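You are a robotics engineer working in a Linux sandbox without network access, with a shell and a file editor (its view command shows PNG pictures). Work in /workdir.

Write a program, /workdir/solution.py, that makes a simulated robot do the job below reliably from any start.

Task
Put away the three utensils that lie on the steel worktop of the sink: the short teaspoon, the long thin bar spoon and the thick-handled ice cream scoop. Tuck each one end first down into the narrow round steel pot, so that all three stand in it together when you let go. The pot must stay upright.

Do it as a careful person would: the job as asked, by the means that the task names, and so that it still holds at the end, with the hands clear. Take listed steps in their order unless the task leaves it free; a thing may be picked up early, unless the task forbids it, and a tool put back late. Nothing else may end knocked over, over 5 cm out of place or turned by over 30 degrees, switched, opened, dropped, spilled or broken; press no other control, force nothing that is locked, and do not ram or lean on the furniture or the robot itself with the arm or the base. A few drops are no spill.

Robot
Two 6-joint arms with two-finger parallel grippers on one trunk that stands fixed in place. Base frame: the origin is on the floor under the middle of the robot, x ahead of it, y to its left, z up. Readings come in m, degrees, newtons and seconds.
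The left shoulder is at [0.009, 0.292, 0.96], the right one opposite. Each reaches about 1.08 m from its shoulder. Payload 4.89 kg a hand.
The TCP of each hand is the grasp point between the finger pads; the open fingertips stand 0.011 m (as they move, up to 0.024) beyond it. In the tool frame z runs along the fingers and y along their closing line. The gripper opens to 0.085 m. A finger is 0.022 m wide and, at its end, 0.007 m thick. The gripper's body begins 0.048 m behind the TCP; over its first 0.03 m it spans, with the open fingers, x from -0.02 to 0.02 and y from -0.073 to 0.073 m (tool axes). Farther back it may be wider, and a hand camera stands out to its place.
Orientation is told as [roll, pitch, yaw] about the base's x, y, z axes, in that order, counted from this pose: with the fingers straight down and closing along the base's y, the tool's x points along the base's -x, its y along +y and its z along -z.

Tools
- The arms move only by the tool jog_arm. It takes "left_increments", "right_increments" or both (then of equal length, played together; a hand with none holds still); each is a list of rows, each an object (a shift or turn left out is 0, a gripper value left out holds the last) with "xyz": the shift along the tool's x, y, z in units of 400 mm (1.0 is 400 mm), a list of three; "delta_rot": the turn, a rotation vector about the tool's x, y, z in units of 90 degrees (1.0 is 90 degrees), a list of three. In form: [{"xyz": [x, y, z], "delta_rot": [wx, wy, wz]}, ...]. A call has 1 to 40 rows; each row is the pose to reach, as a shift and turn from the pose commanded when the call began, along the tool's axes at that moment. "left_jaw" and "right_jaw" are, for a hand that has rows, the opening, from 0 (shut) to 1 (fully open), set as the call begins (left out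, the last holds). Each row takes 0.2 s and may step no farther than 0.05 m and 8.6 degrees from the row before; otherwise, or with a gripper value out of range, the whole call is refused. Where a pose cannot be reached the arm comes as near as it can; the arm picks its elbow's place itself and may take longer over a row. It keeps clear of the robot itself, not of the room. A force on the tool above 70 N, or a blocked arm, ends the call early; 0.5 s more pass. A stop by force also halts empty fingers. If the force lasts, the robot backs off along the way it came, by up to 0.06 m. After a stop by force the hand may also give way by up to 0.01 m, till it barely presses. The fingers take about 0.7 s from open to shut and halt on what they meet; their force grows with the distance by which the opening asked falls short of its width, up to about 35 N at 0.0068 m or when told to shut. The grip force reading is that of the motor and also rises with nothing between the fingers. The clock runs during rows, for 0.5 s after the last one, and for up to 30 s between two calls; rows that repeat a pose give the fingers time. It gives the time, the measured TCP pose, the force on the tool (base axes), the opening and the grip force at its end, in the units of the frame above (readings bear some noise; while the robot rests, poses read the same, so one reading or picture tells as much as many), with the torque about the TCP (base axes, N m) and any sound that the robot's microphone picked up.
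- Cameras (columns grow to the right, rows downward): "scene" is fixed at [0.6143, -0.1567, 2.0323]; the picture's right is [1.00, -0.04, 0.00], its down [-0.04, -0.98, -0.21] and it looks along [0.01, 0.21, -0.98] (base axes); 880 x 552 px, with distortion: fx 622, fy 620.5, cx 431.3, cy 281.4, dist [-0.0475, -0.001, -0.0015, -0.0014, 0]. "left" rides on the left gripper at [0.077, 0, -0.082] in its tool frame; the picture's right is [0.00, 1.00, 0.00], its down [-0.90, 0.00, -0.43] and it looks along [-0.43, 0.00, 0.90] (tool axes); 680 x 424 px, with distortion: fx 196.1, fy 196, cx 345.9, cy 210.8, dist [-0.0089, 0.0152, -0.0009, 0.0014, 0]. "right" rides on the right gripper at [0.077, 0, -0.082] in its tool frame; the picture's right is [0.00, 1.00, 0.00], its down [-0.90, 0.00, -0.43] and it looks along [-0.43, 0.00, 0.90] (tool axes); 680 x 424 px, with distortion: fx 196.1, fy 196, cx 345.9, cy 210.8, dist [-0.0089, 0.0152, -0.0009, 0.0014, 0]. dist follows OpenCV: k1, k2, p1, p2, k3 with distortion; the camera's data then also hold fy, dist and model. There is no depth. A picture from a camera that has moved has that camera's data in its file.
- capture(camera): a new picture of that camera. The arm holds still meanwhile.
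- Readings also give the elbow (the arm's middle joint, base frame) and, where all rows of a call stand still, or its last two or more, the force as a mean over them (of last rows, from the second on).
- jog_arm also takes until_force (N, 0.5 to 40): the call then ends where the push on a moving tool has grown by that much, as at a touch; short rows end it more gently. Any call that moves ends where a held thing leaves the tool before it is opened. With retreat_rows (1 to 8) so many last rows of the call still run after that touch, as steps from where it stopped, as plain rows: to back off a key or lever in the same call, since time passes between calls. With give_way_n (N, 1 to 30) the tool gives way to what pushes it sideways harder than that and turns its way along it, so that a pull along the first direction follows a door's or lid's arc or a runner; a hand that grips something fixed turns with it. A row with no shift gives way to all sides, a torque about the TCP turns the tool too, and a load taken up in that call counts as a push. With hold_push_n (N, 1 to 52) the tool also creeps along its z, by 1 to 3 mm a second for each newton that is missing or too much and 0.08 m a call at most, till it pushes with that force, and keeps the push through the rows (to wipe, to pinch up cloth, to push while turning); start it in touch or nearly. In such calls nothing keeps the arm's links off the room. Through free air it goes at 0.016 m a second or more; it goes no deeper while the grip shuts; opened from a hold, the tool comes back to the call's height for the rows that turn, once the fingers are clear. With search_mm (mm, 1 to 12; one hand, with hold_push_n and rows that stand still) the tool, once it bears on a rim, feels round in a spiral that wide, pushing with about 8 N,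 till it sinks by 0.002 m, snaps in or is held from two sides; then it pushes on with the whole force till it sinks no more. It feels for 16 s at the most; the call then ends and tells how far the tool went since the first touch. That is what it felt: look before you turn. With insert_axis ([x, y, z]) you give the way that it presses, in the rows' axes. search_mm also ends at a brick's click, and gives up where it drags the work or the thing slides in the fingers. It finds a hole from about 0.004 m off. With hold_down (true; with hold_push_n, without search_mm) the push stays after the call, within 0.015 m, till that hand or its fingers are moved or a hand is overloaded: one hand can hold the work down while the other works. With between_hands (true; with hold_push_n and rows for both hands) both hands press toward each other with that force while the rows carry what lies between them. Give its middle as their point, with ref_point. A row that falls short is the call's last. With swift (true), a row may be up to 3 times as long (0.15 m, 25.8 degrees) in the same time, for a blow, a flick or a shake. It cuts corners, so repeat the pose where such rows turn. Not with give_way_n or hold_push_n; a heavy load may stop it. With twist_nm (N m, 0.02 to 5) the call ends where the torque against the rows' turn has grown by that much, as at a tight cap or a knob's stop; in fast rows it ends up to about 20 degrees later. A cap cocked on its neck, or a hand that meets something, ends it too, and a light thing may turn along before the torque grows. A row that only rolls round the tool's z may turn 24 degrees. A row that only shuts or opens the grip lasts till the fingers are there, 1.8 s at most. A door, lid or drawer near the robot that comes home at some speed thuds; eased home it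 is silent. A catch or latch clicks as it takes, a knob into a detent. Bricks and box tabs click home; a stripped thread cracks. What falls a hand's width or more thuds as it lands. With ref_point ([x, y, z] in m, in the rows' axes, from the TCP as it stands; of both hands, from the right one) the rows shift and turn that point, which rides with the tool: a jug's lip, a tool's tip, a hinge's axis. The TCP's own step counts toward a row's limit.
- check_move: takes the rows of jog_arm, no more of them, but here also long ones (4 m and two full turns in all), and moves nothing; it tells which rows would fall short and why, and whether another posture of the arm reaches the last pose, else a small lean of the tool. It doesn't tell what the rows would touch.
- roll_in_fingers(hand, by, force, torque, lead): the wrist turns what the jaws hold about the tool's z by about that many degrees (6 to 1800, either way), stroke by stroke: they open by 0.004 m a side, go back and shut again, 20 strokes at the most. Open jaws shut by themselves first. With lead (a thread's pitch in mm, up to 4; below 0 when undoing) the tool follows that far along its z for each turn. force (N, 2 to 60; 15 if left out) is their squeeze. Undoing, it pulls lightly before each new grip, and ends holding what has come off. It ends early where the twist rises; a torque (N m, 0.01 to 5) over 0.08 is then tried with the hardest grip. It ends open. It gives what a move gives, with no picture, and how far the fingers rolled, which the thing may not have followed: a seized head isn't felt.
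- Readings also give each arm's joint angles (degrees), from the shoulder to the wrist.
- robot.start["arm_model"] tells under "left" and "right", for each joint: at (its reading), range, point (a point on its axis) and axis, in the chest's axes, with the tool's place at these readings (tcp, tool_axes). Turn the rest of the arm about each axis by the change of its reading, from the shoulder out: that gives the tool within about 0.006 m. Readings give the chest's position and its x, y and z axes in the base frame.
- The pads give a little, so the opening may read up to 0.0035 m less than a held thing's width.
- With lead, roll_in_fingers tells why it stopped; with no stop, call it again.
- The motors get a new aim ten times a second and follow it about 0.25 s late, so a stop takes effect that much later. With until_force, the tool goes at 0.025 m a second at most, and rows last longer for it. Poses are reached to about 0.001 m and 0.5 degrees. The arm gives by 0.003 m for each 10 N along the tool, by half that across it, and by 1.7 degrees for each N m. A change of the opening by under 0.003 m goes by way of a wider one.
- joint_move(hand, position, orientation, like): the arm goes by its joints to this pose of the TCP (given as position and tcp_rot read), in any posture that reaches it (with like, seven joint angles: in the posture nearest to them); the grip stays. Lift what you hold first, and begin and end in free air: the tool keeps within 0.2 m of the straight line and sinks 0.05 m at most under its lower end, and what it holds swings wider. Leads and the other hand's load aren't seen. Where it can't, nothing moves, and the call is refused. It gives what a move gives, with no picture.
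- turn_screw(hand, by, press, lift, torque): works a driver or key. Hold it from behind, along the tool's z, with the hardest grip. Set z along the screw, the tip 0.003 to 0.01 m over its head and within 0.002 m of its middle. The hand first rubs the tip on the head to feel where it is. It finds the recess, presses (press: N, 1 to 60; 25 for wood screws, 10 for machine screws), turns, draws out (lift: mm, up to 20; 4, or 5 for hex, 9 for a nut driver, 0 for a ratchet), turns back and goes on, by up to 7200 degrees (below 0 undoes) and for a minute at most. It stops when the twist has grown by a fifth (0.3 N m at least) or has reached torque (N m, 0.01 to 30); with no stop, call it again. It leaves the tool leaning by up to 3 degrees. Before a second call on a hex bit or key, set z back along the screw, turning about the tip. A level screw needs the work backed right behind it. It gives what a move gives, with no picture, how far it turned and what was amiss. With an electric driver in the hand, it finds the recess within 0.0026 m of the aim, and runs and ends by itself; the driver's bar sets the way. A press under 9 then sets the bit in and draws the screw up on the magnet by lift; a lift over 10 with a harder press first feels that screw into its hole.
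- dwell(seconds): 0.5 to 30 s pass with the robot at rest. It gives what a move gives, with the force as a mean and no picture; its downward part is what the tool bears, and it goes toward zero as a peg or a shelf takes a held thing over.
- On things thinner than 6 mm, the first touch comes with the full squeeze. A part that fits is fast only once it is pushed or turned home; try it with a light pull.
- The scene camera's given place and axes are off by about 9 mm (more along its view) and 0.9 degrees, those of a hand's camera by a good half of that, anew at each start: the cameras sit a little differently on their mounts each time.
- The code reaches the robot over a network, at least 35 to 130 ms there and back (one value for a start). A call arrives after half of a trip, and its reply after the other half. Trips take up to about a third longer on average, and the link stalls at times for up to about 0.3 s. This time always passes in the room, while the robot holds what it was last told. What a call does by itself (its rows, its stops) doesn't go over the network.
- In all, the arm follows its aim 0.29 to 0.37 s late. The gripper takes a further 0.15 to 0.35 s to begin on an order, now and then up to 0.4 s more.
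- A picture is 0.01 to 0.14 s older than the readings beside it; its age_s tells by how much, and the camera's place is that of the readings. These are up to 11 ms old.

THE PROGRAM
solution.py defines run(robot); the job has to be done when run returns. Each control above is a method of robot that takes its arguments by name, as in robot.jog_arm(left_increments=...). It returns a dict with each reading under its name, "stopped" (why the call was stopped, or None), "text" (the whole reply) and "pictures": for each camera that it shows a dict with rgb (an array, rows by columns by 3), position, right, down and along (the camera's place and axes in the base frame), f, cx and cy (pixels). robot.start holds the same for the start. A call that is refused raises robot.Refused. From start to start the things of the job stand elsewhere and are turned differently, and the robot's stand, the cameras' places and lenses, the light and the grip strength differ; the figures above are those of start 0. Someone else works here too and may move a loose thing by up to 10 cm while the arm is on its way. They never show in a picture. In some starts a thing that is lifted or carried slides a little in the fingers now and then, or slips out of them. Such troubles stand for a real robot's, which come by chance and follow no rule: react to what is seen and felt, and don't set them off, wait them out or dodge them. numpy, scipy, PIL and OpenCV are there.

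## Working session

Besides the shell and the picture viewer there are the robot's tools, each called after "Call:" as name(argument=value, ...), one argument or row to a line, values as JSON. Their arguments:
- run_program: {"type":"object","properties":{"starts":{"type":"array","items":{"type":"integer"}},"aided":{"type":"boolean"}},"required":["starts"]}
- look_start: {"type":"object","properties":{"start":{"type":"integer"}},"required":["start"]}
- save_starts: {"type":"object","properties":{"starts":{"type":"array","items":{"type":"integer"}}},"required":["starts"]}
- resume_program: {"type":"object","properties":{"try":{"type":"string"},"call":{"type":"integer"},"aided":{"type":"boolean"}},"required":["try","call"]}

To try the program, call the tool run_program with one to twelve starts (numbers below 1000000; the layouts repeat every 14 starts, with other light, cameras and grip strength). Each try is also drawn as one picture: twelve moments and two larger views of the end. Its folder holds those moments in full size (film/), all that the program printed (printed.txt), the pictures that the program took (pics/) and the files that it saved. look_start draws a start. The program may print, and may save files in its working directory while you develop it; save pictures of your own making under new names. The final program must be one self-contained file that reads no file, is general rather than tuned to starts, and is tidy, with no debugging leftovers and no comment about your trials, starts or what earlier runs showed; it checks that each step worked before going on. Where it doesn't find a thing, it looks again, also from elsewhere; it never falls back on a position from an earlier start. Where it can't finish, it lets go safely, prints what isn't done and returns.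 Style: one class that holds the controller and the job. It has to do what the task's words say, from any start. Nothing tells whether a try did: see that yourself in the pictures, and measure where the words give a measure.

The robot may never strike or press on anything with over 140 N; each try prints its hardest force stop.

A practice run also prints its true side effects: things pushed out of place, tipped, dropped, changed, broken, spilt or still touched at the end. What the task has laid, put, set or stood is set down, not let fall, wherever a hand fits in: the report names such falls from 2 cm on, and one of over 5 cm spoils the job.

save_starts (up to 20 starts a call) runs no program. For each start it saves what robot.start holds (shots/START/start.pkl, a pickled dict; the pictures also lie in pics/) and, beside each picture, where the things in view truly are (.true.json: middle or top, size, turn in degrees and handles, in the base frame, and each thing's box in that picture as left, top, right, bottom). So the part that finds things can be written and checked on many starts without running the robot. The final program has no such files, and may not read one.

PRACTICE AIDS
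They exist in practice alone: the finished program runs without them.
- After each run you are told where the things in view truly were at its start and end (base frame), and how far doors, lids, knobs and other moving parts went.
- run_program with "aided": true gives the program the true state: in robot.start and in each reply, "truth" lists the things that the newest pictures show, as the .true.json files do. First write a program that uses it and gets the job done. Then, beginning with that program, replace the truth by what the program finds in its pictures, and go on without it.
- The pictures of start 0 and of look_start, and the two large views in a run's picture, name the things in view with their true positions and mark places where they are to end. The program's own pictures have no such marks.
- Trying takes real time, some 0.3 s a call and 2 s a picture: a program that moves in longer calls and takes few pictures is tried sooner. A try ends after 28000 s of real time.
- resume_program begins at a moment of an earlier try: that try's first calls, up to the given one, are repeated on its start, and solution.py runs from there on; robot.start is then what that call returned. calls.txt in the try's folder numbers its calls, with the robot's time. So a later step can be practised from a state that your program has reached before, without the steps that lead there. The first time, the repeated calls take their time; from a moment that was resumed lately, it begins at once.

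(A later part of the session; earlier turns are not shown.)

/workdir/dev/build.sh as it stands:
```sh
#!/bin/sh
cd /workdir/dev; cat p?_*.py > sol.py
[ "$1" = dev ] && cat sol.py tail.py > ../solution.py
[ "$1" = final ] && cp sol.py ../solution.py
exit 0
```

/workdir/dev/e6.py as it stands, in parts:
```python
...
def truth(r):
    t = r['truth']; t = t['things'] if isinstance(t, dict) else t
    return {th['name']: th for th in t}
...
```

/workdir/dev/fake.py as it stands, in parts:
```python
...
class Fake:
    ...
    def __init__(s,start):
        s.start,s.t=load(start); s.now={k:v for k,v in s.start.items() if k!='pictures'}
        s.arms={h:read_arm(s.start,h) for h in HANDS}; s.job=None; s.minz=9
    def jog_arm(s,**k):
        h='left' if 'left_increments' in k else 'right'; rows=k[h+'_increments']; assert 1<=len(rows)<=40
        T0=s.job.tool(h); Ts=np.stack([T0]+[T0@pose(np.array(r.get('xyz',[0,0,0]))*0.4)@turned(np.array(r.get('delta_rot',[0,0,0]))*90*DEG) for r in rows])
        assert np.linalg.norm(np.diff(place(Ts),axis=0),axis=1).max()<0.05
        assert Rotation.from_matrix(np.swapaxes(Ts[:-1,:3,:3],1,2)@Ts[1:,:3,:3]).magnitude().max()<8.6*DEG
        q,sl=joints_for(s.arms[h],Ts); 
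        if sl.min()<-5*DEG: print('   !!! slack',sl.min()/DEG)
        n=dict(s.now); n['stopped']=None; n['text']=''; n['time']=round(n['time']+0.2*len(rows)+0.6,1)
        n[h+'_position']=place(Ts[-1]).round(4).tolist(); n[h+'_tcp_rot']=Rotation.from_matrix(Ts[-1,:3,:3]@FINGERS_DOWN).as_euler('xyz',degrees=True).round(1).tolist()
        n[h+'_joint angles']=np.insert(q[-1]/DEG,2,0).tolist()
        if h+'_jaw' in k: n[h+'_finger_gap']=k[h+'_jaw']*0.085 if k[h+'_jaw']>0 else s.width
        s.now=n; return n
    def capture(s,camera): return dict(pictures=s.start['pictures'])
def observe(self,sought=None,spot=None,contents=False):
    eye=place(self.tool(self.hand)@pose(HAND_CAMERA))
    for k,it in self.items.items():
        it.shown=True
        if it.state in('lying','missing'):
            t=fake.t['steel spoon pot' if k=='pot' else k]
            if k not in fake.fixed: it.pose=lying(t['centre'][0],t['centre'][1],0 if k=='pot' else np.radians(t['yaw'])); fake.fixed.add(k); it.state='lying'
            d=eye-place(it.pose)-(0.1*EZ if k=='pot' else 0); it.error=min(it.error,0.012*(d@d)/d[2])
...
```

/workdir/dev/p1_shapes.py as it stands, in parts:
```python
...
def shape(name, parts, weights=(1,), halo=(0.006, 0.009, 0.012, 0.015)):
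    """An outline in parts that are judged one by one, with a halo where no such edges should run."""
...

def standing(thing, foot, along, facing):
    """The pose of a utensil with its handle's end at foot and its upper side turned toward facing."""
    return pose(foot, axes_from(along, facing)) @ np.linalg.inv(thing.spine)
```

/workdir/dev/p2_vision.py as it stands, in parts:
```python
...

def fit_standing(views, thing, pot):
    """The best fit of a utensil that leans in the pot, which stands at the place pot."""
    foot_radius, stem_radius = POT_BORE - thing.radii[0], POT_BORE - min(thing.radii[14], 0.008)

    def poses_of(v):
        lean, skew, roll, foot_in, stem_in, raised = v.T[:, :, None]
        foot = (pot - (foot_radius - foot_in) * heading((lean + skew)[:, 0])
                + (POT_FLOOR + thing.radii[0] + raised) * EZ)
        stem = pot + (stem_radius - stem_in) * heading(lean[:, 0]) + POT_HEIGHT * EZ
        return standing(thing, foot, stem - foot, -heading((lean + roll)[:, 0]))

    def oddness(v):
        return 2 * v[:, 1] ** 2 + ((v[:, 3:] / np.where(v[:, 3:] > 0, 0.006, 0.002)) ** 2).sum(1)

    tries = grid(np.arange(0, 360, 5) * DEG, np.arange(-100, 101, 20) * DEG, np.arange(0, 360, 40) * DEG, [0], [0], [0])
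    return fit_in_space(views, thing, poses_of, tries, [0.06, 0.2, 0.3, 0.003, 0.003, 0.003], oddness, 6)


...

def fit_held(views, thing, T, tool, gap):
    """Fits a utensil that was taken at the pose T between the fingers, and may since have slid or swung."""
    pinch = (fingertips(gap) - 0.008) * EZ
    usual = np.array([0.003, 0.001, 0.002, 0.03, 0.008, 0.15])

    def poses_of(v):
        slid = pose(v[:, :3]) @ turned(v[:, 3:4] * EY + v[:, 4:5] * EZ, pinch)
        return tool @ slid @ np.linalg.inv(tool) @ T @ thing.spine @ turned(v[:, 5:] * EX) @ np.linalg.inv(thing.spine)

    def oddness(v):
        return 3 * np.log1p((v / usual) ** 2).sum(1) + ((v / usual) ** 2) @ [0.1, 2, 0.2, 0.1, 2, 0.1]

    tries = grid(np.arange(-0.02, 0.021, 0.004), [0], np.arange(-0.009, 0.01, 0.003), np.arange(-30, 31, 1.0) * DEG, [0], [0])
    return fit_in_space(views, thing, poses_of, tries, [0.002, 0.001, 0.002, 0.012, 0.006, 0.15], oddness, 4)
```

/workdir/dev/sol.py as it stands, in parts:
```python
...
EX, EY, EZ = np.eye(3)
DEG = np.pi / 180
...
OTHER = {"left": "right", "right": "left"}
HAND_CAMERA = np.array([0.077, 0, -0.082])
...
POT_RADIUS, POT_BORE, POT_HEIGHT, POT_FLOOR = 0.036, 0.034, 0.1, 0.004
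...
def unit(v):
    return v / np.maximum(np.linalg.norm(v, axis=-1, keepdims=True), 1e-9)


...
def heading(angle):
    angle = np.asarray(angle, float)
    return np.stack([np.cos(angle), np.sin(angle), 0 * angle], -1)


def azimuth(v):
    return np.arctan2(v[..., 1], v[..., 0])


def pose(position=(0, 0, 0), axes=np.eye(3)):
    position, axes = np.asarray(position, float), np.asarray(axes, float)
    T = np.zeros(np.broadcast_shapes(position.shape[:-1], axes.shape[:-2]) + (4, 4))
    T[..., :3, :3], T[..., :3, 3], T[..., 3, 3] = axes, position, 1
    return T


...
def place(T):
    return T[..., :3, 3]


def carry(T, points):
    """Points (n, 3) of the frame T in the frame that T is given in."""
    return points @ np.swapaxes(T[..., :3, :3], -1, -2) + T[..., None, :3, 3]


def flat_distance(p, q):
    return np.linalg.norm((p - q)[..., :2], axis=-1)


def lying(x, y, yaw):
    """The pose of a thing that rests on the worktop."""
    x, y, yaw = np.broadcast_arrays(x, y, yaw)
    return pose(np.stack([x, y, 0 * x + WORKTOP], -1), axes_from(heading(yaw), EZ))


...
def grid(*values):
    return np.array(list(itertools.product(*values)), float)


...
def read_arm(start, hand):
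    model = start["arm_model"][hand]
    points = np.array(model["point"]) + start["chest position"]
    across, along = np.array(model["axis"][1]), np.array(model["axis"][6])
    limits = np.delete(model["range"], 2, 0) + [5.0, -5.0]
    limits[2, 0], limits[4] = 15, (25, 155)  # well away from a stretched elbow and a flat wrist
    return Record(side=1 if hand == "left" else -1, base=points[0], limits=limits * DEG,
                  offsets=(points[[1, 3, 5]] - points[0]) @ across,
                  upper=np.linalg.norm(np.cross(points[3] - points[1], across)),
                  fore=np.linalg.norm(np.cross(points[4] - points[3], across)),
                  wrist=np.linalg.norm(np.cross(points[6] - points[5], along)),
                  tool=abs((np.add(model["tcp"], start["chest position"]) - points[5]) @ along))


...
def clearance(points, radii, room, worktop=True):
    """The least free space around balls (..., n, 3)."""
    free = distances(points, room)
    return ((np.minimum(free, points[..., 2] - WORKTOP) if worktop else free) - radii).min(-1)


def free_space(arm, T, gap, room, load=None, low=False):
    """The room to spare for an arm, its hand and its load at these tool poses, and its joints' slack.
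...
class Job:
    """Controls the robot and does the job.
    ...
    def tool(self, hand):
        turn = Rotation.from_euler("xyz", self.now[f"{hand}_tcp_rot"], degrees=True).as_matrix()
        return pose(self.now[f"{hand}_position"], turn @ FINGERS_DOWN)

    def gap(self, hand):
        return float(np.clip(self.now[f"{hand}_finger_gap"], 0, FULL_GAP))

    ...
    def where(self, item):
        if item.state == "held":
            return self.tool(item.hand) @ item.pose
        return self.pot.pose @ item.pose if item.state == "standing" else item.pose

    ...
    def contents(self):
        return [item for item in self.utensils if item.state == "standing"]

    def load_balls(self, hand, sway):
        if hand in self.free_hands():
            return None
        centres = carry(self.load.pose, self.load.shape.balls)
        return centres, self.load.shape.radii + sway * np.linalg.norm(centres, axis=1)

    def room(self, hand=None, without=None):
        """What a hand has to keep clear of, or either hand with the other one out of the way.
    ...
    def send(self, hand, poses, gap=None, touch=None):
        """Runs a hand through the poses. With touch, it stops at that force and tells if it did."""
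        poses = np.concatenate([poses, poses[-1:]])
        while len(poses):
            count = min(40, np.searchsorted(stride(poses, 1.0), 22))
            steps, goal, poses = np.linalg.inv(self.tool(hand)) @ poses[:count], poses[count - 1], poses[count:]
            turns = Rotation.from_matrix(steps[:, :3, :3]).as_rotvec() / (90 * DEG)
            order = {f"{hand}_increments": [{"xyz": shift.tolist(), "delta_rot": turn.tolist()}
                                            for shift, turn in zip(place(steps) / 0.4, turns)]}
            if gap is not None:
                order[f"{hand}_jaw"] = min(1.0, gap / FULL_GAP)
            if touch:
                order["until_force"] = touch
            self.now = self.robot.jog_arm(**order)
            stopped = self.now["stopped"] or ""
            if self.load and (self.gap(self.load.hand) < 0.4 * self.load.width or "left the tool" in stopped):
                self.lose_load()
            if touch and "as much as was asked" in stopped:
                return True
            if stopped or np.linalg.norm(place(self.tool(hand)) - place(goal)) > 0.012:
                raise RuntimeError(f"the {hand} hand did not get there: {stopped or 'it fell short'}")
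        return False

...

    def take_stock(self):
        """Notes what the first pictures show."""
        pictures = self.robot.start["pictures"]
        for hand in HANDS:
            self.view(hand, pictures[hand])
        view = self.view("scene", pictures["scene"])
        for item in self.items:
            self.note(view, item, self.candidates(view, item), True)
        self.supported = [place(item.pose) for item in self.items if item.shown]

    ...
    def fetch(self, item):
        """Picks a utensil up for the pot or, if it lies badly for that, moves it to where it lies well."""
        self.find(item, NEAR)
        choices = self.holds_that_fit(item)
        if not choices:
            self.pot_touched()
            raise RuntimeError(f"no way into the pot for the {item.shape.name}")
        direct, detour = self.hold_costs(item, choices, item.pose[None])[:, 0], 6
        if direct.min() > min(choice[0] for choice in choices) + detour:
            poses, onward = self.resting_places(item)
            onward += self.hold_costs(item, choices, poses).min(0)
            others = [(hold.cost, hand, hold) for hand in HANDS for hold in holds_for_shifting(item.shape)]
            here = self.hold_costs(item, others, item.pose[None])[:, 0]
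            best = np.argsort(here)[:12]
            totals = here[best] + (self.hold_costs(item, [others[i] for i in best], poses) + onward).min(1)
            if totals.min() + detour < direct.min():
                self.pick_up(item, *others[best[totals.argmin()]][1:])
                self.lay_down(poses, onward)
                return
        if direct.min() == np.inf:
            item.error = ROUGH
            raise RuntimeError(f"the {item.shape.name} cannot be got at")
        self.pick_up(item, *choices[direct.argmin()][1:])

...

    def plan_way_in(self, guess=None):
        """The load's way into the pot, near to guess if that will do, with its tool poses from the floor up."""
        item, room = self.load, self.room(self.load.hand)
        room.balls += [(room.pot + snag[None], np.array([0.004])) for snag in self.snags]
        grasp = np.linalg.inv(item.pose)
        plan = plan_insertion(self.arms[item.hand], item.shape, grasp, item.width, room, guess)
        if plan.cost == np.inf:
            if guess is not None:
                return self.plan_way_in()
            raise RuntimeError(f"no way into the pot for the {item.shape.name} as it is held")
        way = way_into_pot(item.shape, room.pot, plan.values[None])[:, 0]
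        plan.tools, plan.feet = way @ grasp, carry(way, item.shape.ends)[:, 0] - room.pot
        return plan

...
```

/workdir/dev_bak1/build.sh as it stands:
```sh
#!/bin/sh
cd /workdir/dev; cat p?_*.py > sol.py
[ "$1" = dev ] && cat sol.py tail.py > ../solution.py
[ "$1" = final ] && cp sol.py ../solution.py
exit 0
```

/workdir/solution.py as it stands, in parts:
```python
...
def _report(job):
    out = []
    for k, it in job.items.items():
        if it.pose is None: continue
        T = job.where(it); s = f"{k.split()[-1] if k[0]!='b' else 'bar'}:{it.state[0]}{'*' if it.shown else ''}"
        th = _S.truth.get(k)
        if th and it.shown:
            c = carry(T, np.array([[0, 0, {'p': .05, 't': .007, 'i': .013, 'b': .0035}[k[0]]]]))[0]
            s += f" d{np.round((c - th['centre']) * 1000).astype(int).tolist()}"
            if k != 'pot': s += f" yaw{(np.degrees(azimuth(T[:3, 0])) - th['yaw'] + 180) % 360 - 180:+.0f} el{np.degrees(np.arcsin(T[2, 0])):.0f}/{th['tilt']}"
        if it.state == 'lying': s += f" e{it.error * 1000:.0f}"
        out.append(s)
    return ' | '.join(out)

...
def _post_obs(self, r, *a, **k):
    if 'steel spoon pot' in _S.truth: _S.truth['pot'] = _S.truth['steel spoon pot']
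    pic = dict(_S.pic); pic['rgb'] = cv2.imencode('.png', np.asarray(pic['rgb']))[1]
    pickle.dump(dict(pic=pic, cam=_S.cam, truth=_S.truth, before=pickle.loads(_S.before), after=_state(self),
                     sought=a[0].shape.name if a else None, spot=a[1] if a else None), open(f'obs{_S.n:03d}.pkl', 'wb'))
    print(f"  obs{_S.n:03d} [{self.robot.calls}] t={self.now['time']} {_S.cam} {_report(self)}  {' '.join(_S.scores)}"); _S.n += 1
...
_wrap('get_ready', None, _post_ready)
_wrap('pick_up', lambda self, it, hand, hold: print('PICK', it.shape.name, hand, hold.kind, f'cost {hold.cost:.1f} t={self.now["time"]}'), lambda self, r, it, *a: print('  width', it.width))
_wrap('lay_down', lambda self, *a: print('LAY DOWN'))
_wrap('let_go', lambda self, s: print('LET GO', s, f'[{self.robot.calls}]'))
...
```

```bash
cd /workdir/dev; cat > tail.py <<'E'


# ================= development tail (not part of the final program)
import pickle, time, traceback
np.set_printoptions(precision=4, suppress=True, linewidth=220)
_S = Record(truth={}, n=0, m=0, job=None, scores=[], log=True)
_H = {'p': .05, 't': .007, 'i': .013, 'b': .0035}

def _truth(r, merge=False):
    t = r.get('truth')
    if t:
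        t = t['things'] if isinstance(t, dict) else t
        _S.truth = {**(_S.truth if merge else {}), **{th['name']: th for th in t}}
        if 'steel spoon pot' in _S.truth: _S.truth['pot'] = _S.truth['steel spoon pot']
    return r

class _Robot:
    def __init__(s, r): s.r = r; s.start = r.start; s.Refused = r.Refused; s.calls = 0; s.moved = True; _truth(r.start)
    def jog_arm(s, **k):
        s.calls += 1; s.moved = True
        r = s.r.jog_arm(**k); h = 'left' if 'left_increments' in k else 'right'
        odd = r['stopped'] and 'as much as was asked' not in r['stopped']
        if odd or r.get('sound') or (r['stopped'] and k.get('until_force') != 3):
            print(f"    [{s.calls}] t={r['time']} {h} rows {len(k[h+'_increments'])} pos {r[h+'_position']} F {r[h+'_force']} gap {r[h+'_finger_gap']} :: {(r['stopped'] or '')[:110 if odd else 30]} {r.get('sound') or ''}")
        return r
    def capture(s, camera):
        s.calls += 1
        r = _truth(s.r.capture(camera=camera), not s.moved); _S.pic = r['pictures'][camera]; _S.cam = camera; s.moved = False
        return r

def _state(job):
    return dict(items={v.shape.name: {a: b for a, b in vars(v).items() if a != 'shape'} for v in job.items}, hand=None,
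                load=job.load.shape.name if job.load else None, mounts=dict(job.mounts), checked=job.pot_checked,
                now={k: v for k, v in job.now.items() if k not in ('pictures', 'truth', 'arm_model')})

def _off(k, T, th):
    """error of the centre (mm) and of the axis (deg)"""
    c = carry(T, np.array([[0, 0, _H[k[0]]]]))[0]; s = f"d{np.round((c - th['centre']) * 1000).astype(int).tolist()}".replace(' ', '')
    if k != 'pot' and th.get('handles'):
        a = unit(np.subtract(th['centre'], th['handles'][0])); s += f" a{np.degrees(np.arccos(np.clip(a @ T[:3, 0], -1, 1))):.0f}"
    return s

def _report(job):
    out = []
    for it in job.items:
        k = it.shape.name
        if it.pose is None or not it.shown: continue
        T = job.where(it); s = f"{k[0]}:{it.state[0]}"
        if _S.truth.get(k): s += ' ' + _off(k, T, _S.truth[k])
        if it.state == 'lying': s += f" e{it.error * 1000:.0f}"
        if it.state == 'standing': s += f" az{np.degrees(azimuth(T[:3, 0])):.0f} el{np.degrees(np.arcsin(T[2, 0])):.0f}"
        out.append(s)
    return ' | '.join(out)

def _wrap(name, before=None, after=None):
    f = getattr(Job, name)
    def g(self, *a, **k):
        if before: before(self, *a, **k)
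        r = f(self, *a, **k)
        if after: after(self, r, *a, **k)
        return r
    setattr(Job, name, g)

def _png(im): return cv2.imencode('.png', np.asarray(im))[1]
def _pre_obs(self, *a, **k): _S.before = pickle.dumps(_state(self)); _S.scores = []
def _post_obs(self, r, hand, sought=None, spot=None):
    if _S.log:
        pickle.dump(dict(pic={**_S.pic, 'rgb': _png(_S.pic['rgb'])}, cam=_S.cam, truth=_S.truth, before=pickle.loads(_S.before), after=_state(self),
                         sought=sought.shape.name if sought else None, spot=spot), open(f'obs{_S.n:03d}.pkl', 'wb'))
    print(f"  obs{_S.n:03d} [{self.robot.calls}] t={self.now['time']} {hand} {_report(self)}  {' '.join(_S.scores)}"); _S.n += 1
_wrap('observe', _pre_obs, _post_obs)
_wrap('note', lambda self, v, it, fits, anywhere: fits and _S.scores.append(f"{it.shape.name[0]}{fits[0].score:.2f}" + (f"/{max(f.score for f in fits[1:]):.2f}" if len(fits) > 1 else '')))
def _logged(name):
    f = globals()[name]
    def g(views, thing, *a):
        r = f(views, thing, *a); th = _S.truth.get(thing.name)
        vs = [{**{k: getattr(v, k) for k in ('pose', 'focal', 'centre', 'dist', 'pot')}, 'rgb': _png(v.rgb), 'clear': _png(v.clear.astype(np.uint8))} for v in views]
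        if _S.log: pickle.dump(dict(kind=name, views=vs, name=thing.name, args=a, result=vars(r), truth=_S.truth), open(f'fit{_S.m:03d}.pkl', 'wb'))
        extra = str(np.round(r.values * [1000, 1000, 1000, 57.3, 57.3, 57.3]).astype(int).tolist()) + (' taken ' + _off(thing.name, a[0], th) if th else '') if name == 'fit_held' else ''
        print(f"    fit{_S.m:03d} {name[4:]} {thing.name[:3]} {r.score:.2f} {np.round(r.scores, 2).tolist()} {_off(thing.name, r.pose, th) if th else ''} {extra}"); _S.m += 1
        return r
    globals()[name] = g
_logged('fit_held'); _logged('fit_standing')
_wrap('take_stock', None, lambda self, r: print('ready', _report(self), _S.scores))
_wrap('pick_up', lambda self, it, hand, hold: print('PICK', it.shape.name, hand, hold.kind, f'cost {hold.cost:.1f} t={self.now["time"]}'), lambda self, r, it, *a: print('  width', it.width))
_wrap('lay_down', lambda self, *a: print('LAY DOWN'))
_wrap('unload', lambda self, s: print('UNLOAD in pot' if s else 'UNLOAD', f'[{self.robot.calls}] foot', np.round((self.foot(self.load) - place(self.pot.pose)) * 1000)))
def _post_plan(self, plan, *a):
    al = (plan.tools[0] @ self.load.pose @ self.load.shape.spine)[:3, 0]; z = plan.tools[0][:3, 2]
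    print(f"  plan cost {plan.cost:.1f} lean {np.degrees(np.arccos(al[2])):.0f} dir {np.degrees(azimuth(al)):.0f} tool az {np.degrees(azimuth(z)):.0f} el {np.degrees(np.arcsin(-z[2])):.0f} v {np.round(plan.values[:6] * 1000).astype(int).tolist()} foot z {plan.feet[0, 2]:.3f}")
_wrap('plan_way_in', None, _post_plan)

def run(robot):
    t0 = time.process_time()
    job = Job(_Robot(robot))
    try: job.run()
    except Exception: print(traceback.format_exc())
    print('END t', job.now['time'], 'cpu', round(time.process_time() - t0), {v.shape.name: v.state for v in job.items})
E
python - <<'E'
s=open('/workdir/dev/fake.py').read()
a=s.index('def observe(')
s=s[:a]+'''rng=np.random.default_rng(1)
def observe(self,hand,sought=None,spot=None):
    eye=place(self.tool(hand)@pose(HAND_CAMERA))
    for it in self.items:
        k=it.shape.name
        if it.state in('lying','missing'):
            it.shown=True
            t=fake.t['steel spoon pot' if k=='pot' else k]
            if k not in fake.fixed: it.pose=lying(t['centre'][0],t['centre'][1],0 if k=='pot' else np.radians(t['yaw'])); fake.fixed.add(k)
            it.state='lying'; d=eye-place(it.pose); it.error=min(it.error,0.012*(d@d)/d[2])
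    if sought is self.pot:
        d=eye-place(self.pot.pose)-0.1*EZ
        if V: print(f'      look {hand} dist {np.linalg.norm(d):.2f} el {np.degrees(np.arcsin(unit(d)[2])):.0f} az {np.degrees(azimuth(d)):.0f} err {self.pot.error:.4f}')
    if sought is self.pot and not self.pot_checked:
        self.pot_views.append(Record(pose=pose(eye)))
        for it in self.contents():
            if it.error:   # settle
                th=it.shape; T=self.where(it); a=azimuth((T@th.spine)[:3,0])+rng.normal(0,0.2); pot=place(self.pot.pose); rest=[o for o in self.contents() if o is not it]
                foot0=self.foot(it)-pot
                sk,da=grid(np.arange(-80,81,5)*DEG,np.arange(-60,61,5)*DEG).T
                foot=pot-(POT_BORE-th.radii[0])*heading(a+da+sk)+(POT_FLOOR+th.radii[0])*EZ; stem=pot+(POT_BORE-min(th.radii[14],0.008))*heading(a+da)+POT_HEIGHT*EZ
                P=standing(th,foot,stem-foot,T[:3,2]); room=Record(posts=[],pot=None,balls=[(carry(self.where(o),o.shape.balls),o.shape.radii) for o in rest])
                c=sk**2+da**2+flat_distance(foot-pot,foot0)*30+100*(clearance(carry(P,th.balls),th.radii,room,False)<0)
                it.pose=np.linalg.inv(self.pot.pose)@P[c.argmin()]; it.error=0
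            it.shown=True
Job.observe=observe
Job.track=lambda *a:None
def track_load(self): self.observe(OTHER[self.load.hand],self.pot); self.load.shown=True
Job.track_load=track_load
pu=Job.pick_up
def pick_up(self,item,hand,hold): fake.width=hold.width; return pu(self,item,hand,hold)
Job.pick_up=pick_up
fo=Job.follow
def follow(self,hand,legs,gap=None):
    t=self.now['time']
    if legs:
        T=np.concatenate([l(np.linspace(0,1,30)) for l in legs]); f=free_space(self.arms[hand],T,gap or self.gap(hand),self.room(hand),self.load_balls(hand,0))[0]
    fo(self,hand,legs,gap)
    if V: print(f'   travel {hand} legs {len(legs)} {self.now["time"]-t:.1f}s free {f[0]:.3f} {f.min():.3f} {f[-1]:.3f} zmax {T[:,2,3].max():.2f} xmin {T[:,0,3].min():.2f} to',place(T[-1]),'z',T[-1,:3,2].round(2))
Job.follow=follow
S._Robot.jog_arm=lambda s,**k:s.r.jog_arm(**k)
V=os.environ.get('V'); cv2.setNumThreads(1)
for st in map(int,sys.argv[1:]):
    print('=== start',st); t0=time.process_time()
    fake=Fake(st); fake.fixed=set(); job=Job(S._Robot(fake)); fake.job=job
    job.run(); print('END',job.now['time'],[v.state[0] for v in job.items],'cpu',round(time.process_time()-t0))
'''
open('/workdir/dev/fake.py','w').write(s)
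E
./build.sh dev; V=1 python fake.py 0
```

```text
=== start 0
ready p:l e35 | i:l e35 | b:l e35 | t:l e35 ['p0.84/0.64', 'i0.90/0.50', 'b0.70/0.47', 't0.87/0.57']
   travel left legs 1 2.8s free 0.176 0.162 0.162 zmax 1.30 xmin 0.35 to [0.38 0.45 1.25] z [ 0. -0. -1.]
   travel right legs 1 3.6s free 0.180 0.064 0.064 zmax 1.24 xmin 0.49 to [ 0.8785 -0.1729  1.1064] z [ 0.25  0.24 -0.94]
      look right dist 0.18 el 65 az -138 err 0.0034
PICK ice cream scoop right (0.028, 4, True) cost 0.0 t=6.4
   travel right legs 1 2.2s free 0.065 0.049 0.051 zmax 1.11 xmin 0.84 to [ 0.8403 -0.2656  1.0051] z [ 0.07  0.   -1.  ]
  width 0.0185
  plan cost 0.7 lean 24 dir -51 tool az -5 el 22 v [-17, 10, 7, -20, 2, -5] foot z 0.016
   travel right legs 3 9.4s free 0.022 0.022 0.047 zmax 1.22 xmin 0.70 to [ 0.8659 -0.1481  1.1676] z [ 0.93 -0.08 -0.37]
   travel left legs 1 5.0s free 0.162 0.063 0.063 zmax 1.25 xmin 0.38 to [ 0.881  -0.0192  1.0863] z [ 0.1  -0.74 -0.67]
      look left dist 0.20 el 50 az 109 err 0.0034
  plan cost 0.7 lean 25 dir -58 tool az 0 el 18 v [-15, 13, 6, -21, 1, -6] foot z 0.016
   travel right legs 1 1.4s free 0.047 0.027 0.027 zmax 1.17 xmin 0.86 to [ 0.86   -0.1541  1.1414] z [ 0.95  0.01 -0.31]
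      look left dist 0.20 el 50 az 109 err 0.0034
UNLOAD in pot [1] foot [-15.  13.  12.]
      look left dist 0.20 el 50 az 109 err 0.0038
   travel left legs 1 5.0s free 0.080 0.080 0.162 zmax 1.25 xmin 0.38 to [0.38 0.45 1.25] z [ 0. -0. -1.]
   travel right legs 1 2.4s free 0.029 0.029 0.075 zmax 1.06 xmin 0.75 to [ 0.7507 -0.0957  1.0602] z [ 0.57 -0.02 -0.82]
      look right dist 0.18 el 63 az -179 err 0.0034
PICK bar spoon right (0.055, 0, True) cost 0.0 t=59.6
   travel right legs 1 9.0s free 0.058 0.050 0.072 zmax 1.06 xmin 0.72 to [0.7247 0.0134 1.0047] z [-0.  0. -1.]
  width 0.004
  plan cost 1.6 lean 23 dir 96 tool az 35 el 11 v [-20, -20, -24, 18, -16, -11] foot z 0.008
   travel right legs 2 5.2s free 0.032 0.032 0.040 zmax 1.25 xmin 0.72 to [ 0.8049 -0.035   1.2389] z [ 0.8   0.56 -0.2 ]
   travel left legs 1 4.8s free 0.162 0.050 0.050 zmax 1.25 xmin 0.38 to [0.848  0.0001 1.0421] z [ 0.12 -0.86 -0.5 ]
      look left dist 0.20 el 44 az 102 err 0.0034
  plan cost 1.5 lean 23 dir 97 tool az 35 el 11 v [-20, -20, -24, 18, -15, -12] foot z 0.008
   travel right legs 1 1.4s free 0.040 0.020 0.020 zmax 1.24 xmin 0.80 to [ 0.8053 -0.0575  1.2141] z [ 0.81  0.56 -0.19]
      look left dist 0.20 el 44 az 102 err 0.0034
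UNLOAD in pot [2] foot [-20. -20.   4.]
      look left dist 0.20 el 44 az 102 err 0.0039
   travel left legs 1 4.8s free 0.002 0.002 0.162 zmax 1.25 xmin 0.38 to [0.38 0.45 1.25] z [ 0. -0. -1.]
   travel right legs 1 2.6s free 0.063 0.058 0.058 zmax 1.11 xmin 0.75 to [ 0.7673 -0.1611  1.0623] z [ 0.53  0.21 -0.82]
      look right dist 0.18 el 63 az -166 err 0.0034
PICK teaspoon left (0.008, 0, False) cost 0.0 t=114.8
   travel right legs 1 5.4s free 0.058 0.058 0.162 zmax 1.25 xmin 0.38 to [ 0.38 -0.45  1.25] z [ 0. -0. -1.]
   travel left legs 1 5.0s free 0.162 0.062 0.062 zmax 1.25 xmin 0.38 to [0.7482 0.3094 1.0047] z [ 0. -0. -1.]
  width 0.006
  plan cost 4.2 lean 18 dir -56 tool az -20 el 18 v [-29, -6, -17, -23, -16, -9] foot z 0.036
   travel left legs 2 8.6s free 0.037 0.028 0.028 zmax 1.19 xmin 0.70 to [ 0.8264 -0.1299  1.1302] z [ 0.89 -0.32 -0.32]
   travel right legs 1 4.0s free 0.162 0.050 0.050 zmax 1.25 xmin 0.38 to [ 0.8415 -0.2299  1.1089] z [ 0.26  0.7  -0.67]
      look right dist 0.24 el 50 az -121 err 0.0034
  plan cost 4.0 lean 19 dir -59 tool az -24 el 20 v [-29, -5, -17, -24, -16, -12] foot z 0.037
   travel left legs 1 1.2s free 0.028 0.020 0.020 zmax 1.13 xmin 0.83 to [ 0.8282 -0.1342  1.1051] z [ 0.85 -0.39 -0.34]
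      look right dist 0.24 el 50 az -121 err 0.0034
UNLOAD in pot [3] foot [-29.  -5.  37.]
      look right dist 0.24 el 50 az -121 err 0.0044
   travel right legs 1 4.0s free 0.065 0.065 0.162 zmax 1.25 xmin 0.38 to [ 0.38 -0.45  1.25] z [ 0.  0. -1.]
   travel left legs 1 5.0s free 0.033 0.033 0.057 zmax 1.07 xmin 0.75 to [ 0.7545 -0.1237  1.066 ] z [ 0.57 -0.1  -0.82]
      look left dist 0.18 el 61 az 159 err 0.0034
   travel left legs 1 5.6s free 0.057 0.057 0.162 zmax 1.25 xmin 0.38 to [0.38 0.45 1.25] z [ 0. -0. -1.]
END 182.8 ['l', 's', 's', 's'] cpu 40
```

```bash
cd /workdir; ls; ls dev; wc -l dev/*.py; cat dev/build.sh; cat dev/p0_head.py dev/p1_shapes.py
```

```text
dev
dev_bak1
lst.py
lst2.py
m0.png
m1.png
m2.png
m3.png
m_b.png
m_i.png
m_t.png
pics
runs
shots
solution.py
start0
base.py
build.sh
cal.py
cal2.py
e1.py
e2.py
e3.py
e4.py
e5.py
e6.py
fake.py
kin.py
kin_only.py
lyeval.py
lyflip.py
lyparts.py
lyshow.py
ob.py
old_p1.txt
old_p2.txt
old_p3.txt
p0_head.py
p1_shapes.py
p2_vision.py
p3_arm.py
p4_job.py
replay.py
sol.py
t1.py
t10.py
t11.py
t12.py
t13.py
t14.py
t2.py
t3.py
t4.py
t5.py
t6.py
t7.py
t8.py
t9.py
tail.py
vis0.py
    50 dev/base.py
    53 dev/cal.py
    14 dev/cal2.py
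    27 dev/e1.py
    41 dev/e2.py
    25 dev/e3.py
    61 dev/e4.py
    53 dev/e5.py
    63 dev/e6.py
    69 dev/fake.py
    53 dev/kin.py
    42 dev/kin_only.py
    48 dev/lyeval.py
    10 dev/lyflip.py
    15 dev/lyparts.py
    12 dev/lyshow.py
    42 dev/ob.py
    96 dev/p0_head.py
   120 dev/p1_shapes.py
   290 dev/p2_vision.py
   297 dev/p3_arm.py
   604 dev/p4_job.py
    22 dev/replay.py
  1407 dev/sol.py
    11 dev/t1.py
     7 dev/t10.py
     9 dev/t11.py
     9 dev/t12.py
    17 dev/t13.py
    12 dev/t14.py
    12 dev/t2.py
    14 dev/t3.py
    18 dev/t4.py
    21 dev/t5.py
    30 dev/t6.py
    17 dev/t7.py
    31 dev/t8.py
     9 dev/t9.py
    98 dev/tail.py
    22 dev/vis0.py
  3851 total
#!/bin/sh
cd /workdir/dev; cat p?_*.py > sol.py
[ "$1" = dev ] && cat sol.py tail.py > ../solution.py
[ "$1" = final ] && cp sol.py ../solution.py
exit 0
"""Stands a teaspoon, an ice cream scoop and a bar spoon in a steel pot, handle first."""
import itertools
from types import SimpleNamespace as Record

import cv2
import numpy as np
from scipy.ndimage import maximum_filter
from scipy.sparse.csgraph import shortest_path
from scipy.spatial.distance import cdist
from scipy.spatial.transform import Rotation

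EX, EY, EZ = np.eye(3)
DEG = np.pi / 180
FINGERS_DOWN = np.diag([-1.0, 1.0, -1.0])
HANDS = ("left", "right")
OTHER = {"left": "right", "right": "left"}
HAND_CAMERA = np.array([0.077, 0, -0.082])
FULL_GAP = 0.085
PLAY = 0.02  # what the fingers open beyond a thing's width

WORKTOP = 0.91
BACK_WALL = 1.19
WORK_CENTRE, WORK_REACH = np.array([0.84, 0.08, WORKTOP]), (0.30, 0.52)  # where things are sought
TAP_ZONE = (np.array([1.12, 0.74, 0.0]), 0.2, 1.3)  # an upright cylinder that the arms stay out of
BOTTLE_RADIUS, BOTTLE_HEIGHT = 0.085, 0.29
POT_RADIUS, POT_BORE, POT_HEIGHT, POT_FLOOR = 0.036, 0.034, 0.1, 0.004


# ---------------------------------------------------------------- geometry
# A pose is a 4 x 4 matrix; the functions here also take stacks of them.

def unit(v):
    return v / np.maximum(np.linalg.norm(v, axis=-1, keepdims=True), 1e-9)


def dot(u, v):
    return (u * v).sum(-1)


def heading(angle):
    angle = np.asarray(angle, float)
    return np.stack([np.cos(angle), np.sin(angle), 0 * angle], -1)


def azimuth(v):
    return np.arctan2(v[..., 1], v[..., 0])


def pose(position=(0, 0, 0), axes=np.eye(3)):
    position, axes = np.asarray(position, float), np.asarray(axes, float)
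    T = np.zeros(np.broadcast_shapes(position.shape[:-1], axes.shape[:-2]) + (4, 4))
    T[..., :3, :3], T[..., :3, 3], T[..., 3, 3] = axes, position, 1
    return T


def turned(vector, about=(0, 0, 0)):
    """The turn by a rotation vector about a point."""
    vector, about = np.asarray(vector, float), np.asarray(about, float)
    R = Rotation.from_rotvec(vector.reshape(-1, 3)).as_matrix().reshape(vector.shape + (3,))
    return pose(about - (R @ about[..., None])[..., 0], R)


def axes_from(x, z):
    """Axes with this x, and z as near to the given one as can be."""
    x, z = np.broadcast_arrays(unit(x), z)
    y = unit(np.cross(z, x))
    return np.stack([x, y, np.cross(x, y)], -1)


def place(T):
    return T[..., :3, 3]


def carry(T, points):
    """Points (n, 3) of the frame T in the frame that T is given in."""
    return points @ np.swapaxes(T[..., :3, :3], -1, -2) + T[..., None, :3, 3]


def flat_distance(p, q):
    return np.linalg.norm((p - q)[..., :2], axis=-1)


def lying(x, y, yaw):
    """The pose of a thing that rests on the worktop."""
    x, y, yaw = np.broadcast_arrays(x, y, yaw)
    return pose(np.stack([x, y, 0 * x + WORKTOP], -1), axes_from(heading(yaw), EZ))


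def laid_flat(T):
    return lying(*place(T)[:2], azimuth(T[:3, 0]))


def grid(*values):
    return np.array(list(itertools.product(*values)), float)


# ---------------------------------------------------------------- shapes
# A utensil's frame: origin under its middle as it lies, x toward the bowl, z up. An outline is a
# set of short strokes; each end of one is (x, y, z, ahead, aside), the last two being offsets at
# right angles to the line of sight, which give the contour of a round part from any side.

def strokes(corners, step):
    corners = np.array(corners, float)
    flat = corners[:, :3] + np.pad(corners[:, 3:], ((0, 0), (0, 1)))
    run = np.r_[0, np.cumsum(np.linalg.norm(np.diff(flat, axis=0), axis=1))]
    marks = np.linspace(0, run[-1], max(1, round(run[-1] / step)) + 1)
    points = np.stack([np.interp(marks, run, column) for column in corners.T], -1)
    return np.stack([points[:-1], points[1:]], 1)


def mirrored(half):
    return np.concatenate([half, half[:, ::-1] * [1, -1, 1, 1, -1]])


def flat_part(profile_mm, step=0.003):
    """From rows of (x, half width, height)."""
    return mirrored(strokes(np.pad(np.array(profile_mm) / 1000, ((0, 0), (0, 2))), step))


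def round_part(profile_mm, height_mm, step=0.003, domed=False):
    """From rows of (x, radius); a dome closes it at the first row."""
    x, radius = profile_mm[0]
    dome = [(x, 0, height_mm, -radius * np.cos(t), radius * np.sin(t)) for t in np.linspace(0, 1.3, 5 * domed)]
    side = [(x, 0, height_mm, 0, radius) for x, radius in profile_mm]
    return mirrored(strokes(np.array(dome + side) / 1000, step))


def circle(x_mm, radius_mm, height_mm):
    angles = np.linspace(np.pi, 0, 25)
    return flat_part([(x_mm + radius_mm * np.cos(t), radius_mm * np.sin(t), height_mm) for t in angles])


def widened(outline, by):
    run = unit(np.diff(outline[..., :2] + outline[..., 3:], axis=1))
    return outline + by * np.pad(run[..., ::-1] * [-1, 1], ((0, 0), (0, 0), (3, 0)))


def shape(name, parts, weights=(1,), halo=(0.006, 0.009, 0.012, 0.015)):
    """An outline in parts that are judged one by one, with a halo where no such edges should run."""
    thing = Record(name=name, outline=np.concatenate(parts), weights=np.array(weights) / sum(weights),
                   part=np.concatenate([[i] * len(part) for i, part in enumerate(parts)]))
    thing.halo = Record(outline=np.concatenate([widened(thing.outline, by) for by in halo]),
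                        weights=thing.weights, part=np.tile(thing.part, len(halo)))
    return thing


def utensil(thing, balls_mm, side_balls_mm=(), **handling):
    """Adds a chain of balls (x, height, radius) that fill the thing, with pairs (x, y, height, radius)
    beside it where it is wide and flat, and its spine: a frame at its foot, the first of the balls."""
    corners = np.array(balls_mm) / 1000
    x = np.linspace(corners[0, 0], corners[-1, 0], round((corners[-1, 0] - corners[0, 0]) / 0.007) + 1)
    chain = np.stack([x, 0 * x, *(np.interp(x, corners[:, 0], corners[:, i]) for i in (1, 2))], -1)
    beside = np.reshape(side_balls_mm, (-1, 4)) / 1000
    balls = np.vstack([chain, beside, beside * [1, -1, 1, 1]])
    thing.balls, thing.radii, thing.ends = balls[:, :3], balls[:, 3], chain[[0, -1], :3]
    thing.spine = pose(thing.balls[0], axes_from(thing.balls[14] - thing.balls[0], EZ))
    vars(thing).update(handling)
    return thing


# Handling. grips: (x, height, width) of the places to hold it by on its way into the pot; other_grips:
# further ones that do for shifting it; tilts, rolls: how far the hand may lean along and across it;
# release: the opening that sets it free in the pot; sink: how far it may slide down between the
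# opening fingers, being too short to reach the pot's floor while they stay above the rim.
TEASPOON = utensil(
    shape("teaspoon",
          [flat_part([(24.7, 3.4, 12), (27.6, 7.3, 12), (32.5, 10.7, 12), (39.2, 13.2, 12), (46, 13.9, 12),
                      (53.8, 12.9, 12), (60.6, 10.3, 12), (66.4, 6.3, 12), (69.3, 2.9, 12), (70.3, 0, 12)]),
           flat_part([(-70, 0, 2), (-69, 2.8, 2), (-66, 4.3, 2), (-59, 4.5, 2), (-40, 4.1, 4), (-20, 3.1, 7),
                      (0, 2.1, 11), (15, 1.7, 13), (22, 2.2, 13)])], (1, 1)),
    [(-66, 2, 4), (-20, 6, 3), (18, 12, 3), (32, 9, 9), (45, 9, 13), (62, 11, 8)],
    grips=[(0.008, 0.012, 0.006)], other_grips=[(-0.025, 0.006, 0.008), (-0.052, 0.002, 0.009)],
    tilts=(0,), rolls=(0,), release=0.038, sink=0.04)
SCOOP = utensil(
    shape("ice cream scoop",
          [circle(70.5, 22.8, 22.5),
           round_part([(-83, 12.2), (-65, 13.1), (-45, 13.4), (-25, 13), (-5, 11), (10, 9.6), (25, 9.2),
                       (45, 9.2)], 13, domed=True)], (1, 1), halo=(0.012, 0.015, 0.018, 0.021)),
    [(-83, 13, 12), (-40, 13, 13), (15, 13, 9), (42, 13, 9), (71, 14, 26), (79, 16, 19)],
    grips=[(0.028, 0.013, 0.0185)], other_grips=[(0.0, 0.013, 0.022), (-0.03, 0.013, 0.026)],
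    tilts=(12, 20, 4), rolls=(0, -14, 14), release=0.038, sink=0)
BAR_SPOON = utensil(
    shape("bar spoon",
          [flat_part([(105.5, 3, 5), (106, 8, 5), (112, 10.8, 5), (122, 12, 5), (131, 10.5, 5), (139, 6.3, 5),
                      (145, 0, 5)]),
           round_part([(-120, 2.2), (103, 2.2)], 3.5, step=0.005),
           flat_part([(-145, 0, 3.5), (-144, 4, 3.5), (-141, 6.7, 3.5), (-136, 7.5, 3.5), (-129, 6, 3.5),
                      (-122, 2.5, 3.5)])], (1.5, 2, 0.7)),
    [(-141, 3.5, 4), (-120, 3.5, 2.5), (100, 3.5, 2.5), (112, 4, 10), (124, 4, 12), (139, 4, 6)],
    [(-137, 3.7, 3.5, 3.8)],
    grips=[(0.055, 0.0035, 0.004), (0.02, 0.0035, 0.004)],
    other_grips=[(-0.02, 0.0035, 0.004), (-0.06, 0.0035, 0.004), (0.085, 0.0035, 0.004)],
    tilts=(0,), rolls=(0,), release=0.03, sink=0)
UTENSILS = (SCOOP, BAR_SPOON, TEASPOON)  # in the order in which they go in
POT = shape("pot", [np.concatenate([circle(0, radius, 100) for radius in (33.7, 33.7, 36.1)])],
            halo=(-0.015, -0.012, -0.009, -0.006, 0.006, 0.009))
POT.balls, POT.radii, POT.ends = np.outer((0.025, 0.05, 0.075), EZ), np.full(3, 0.04), np.zeros((1, 3))


def pad_outline():
    """The edges of the two open finger pads that a hand's camera sees, in the tool frame."""
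    near, far, inner, outer, tip, bevel, root = 0.0115, -0.0115, 0.0426, 0.0477, 0.011, 0.006, -0.026
    edges = [((near, inner, bevel), (near, inner, root)), ((near, outer, bevel), (near, outer, root)),
             ((far, inner, bevel), (far, inner, root)), ((0.6 * near, inner, tip), (0.6 * far, inner, tip)),
             ((near, inner, root), (far, inner, root)), ((near, inner, root), (near, outer, root))]
    return mirrored(np.concatenate([strokes(np.pad(edge, ((0, 0), (0, 2))), 0.0015) for edge in edges]))


PADS = shape("finger pads", [pad_outline()])


def standing(thing, foot, along, facing):
    """The pose of a utensil with its handle's end at foot and its upper side turned toward facing."""
    return pose(foot, axes_from(along, facing)) @ np.linalg.inv(thing.spine)
```

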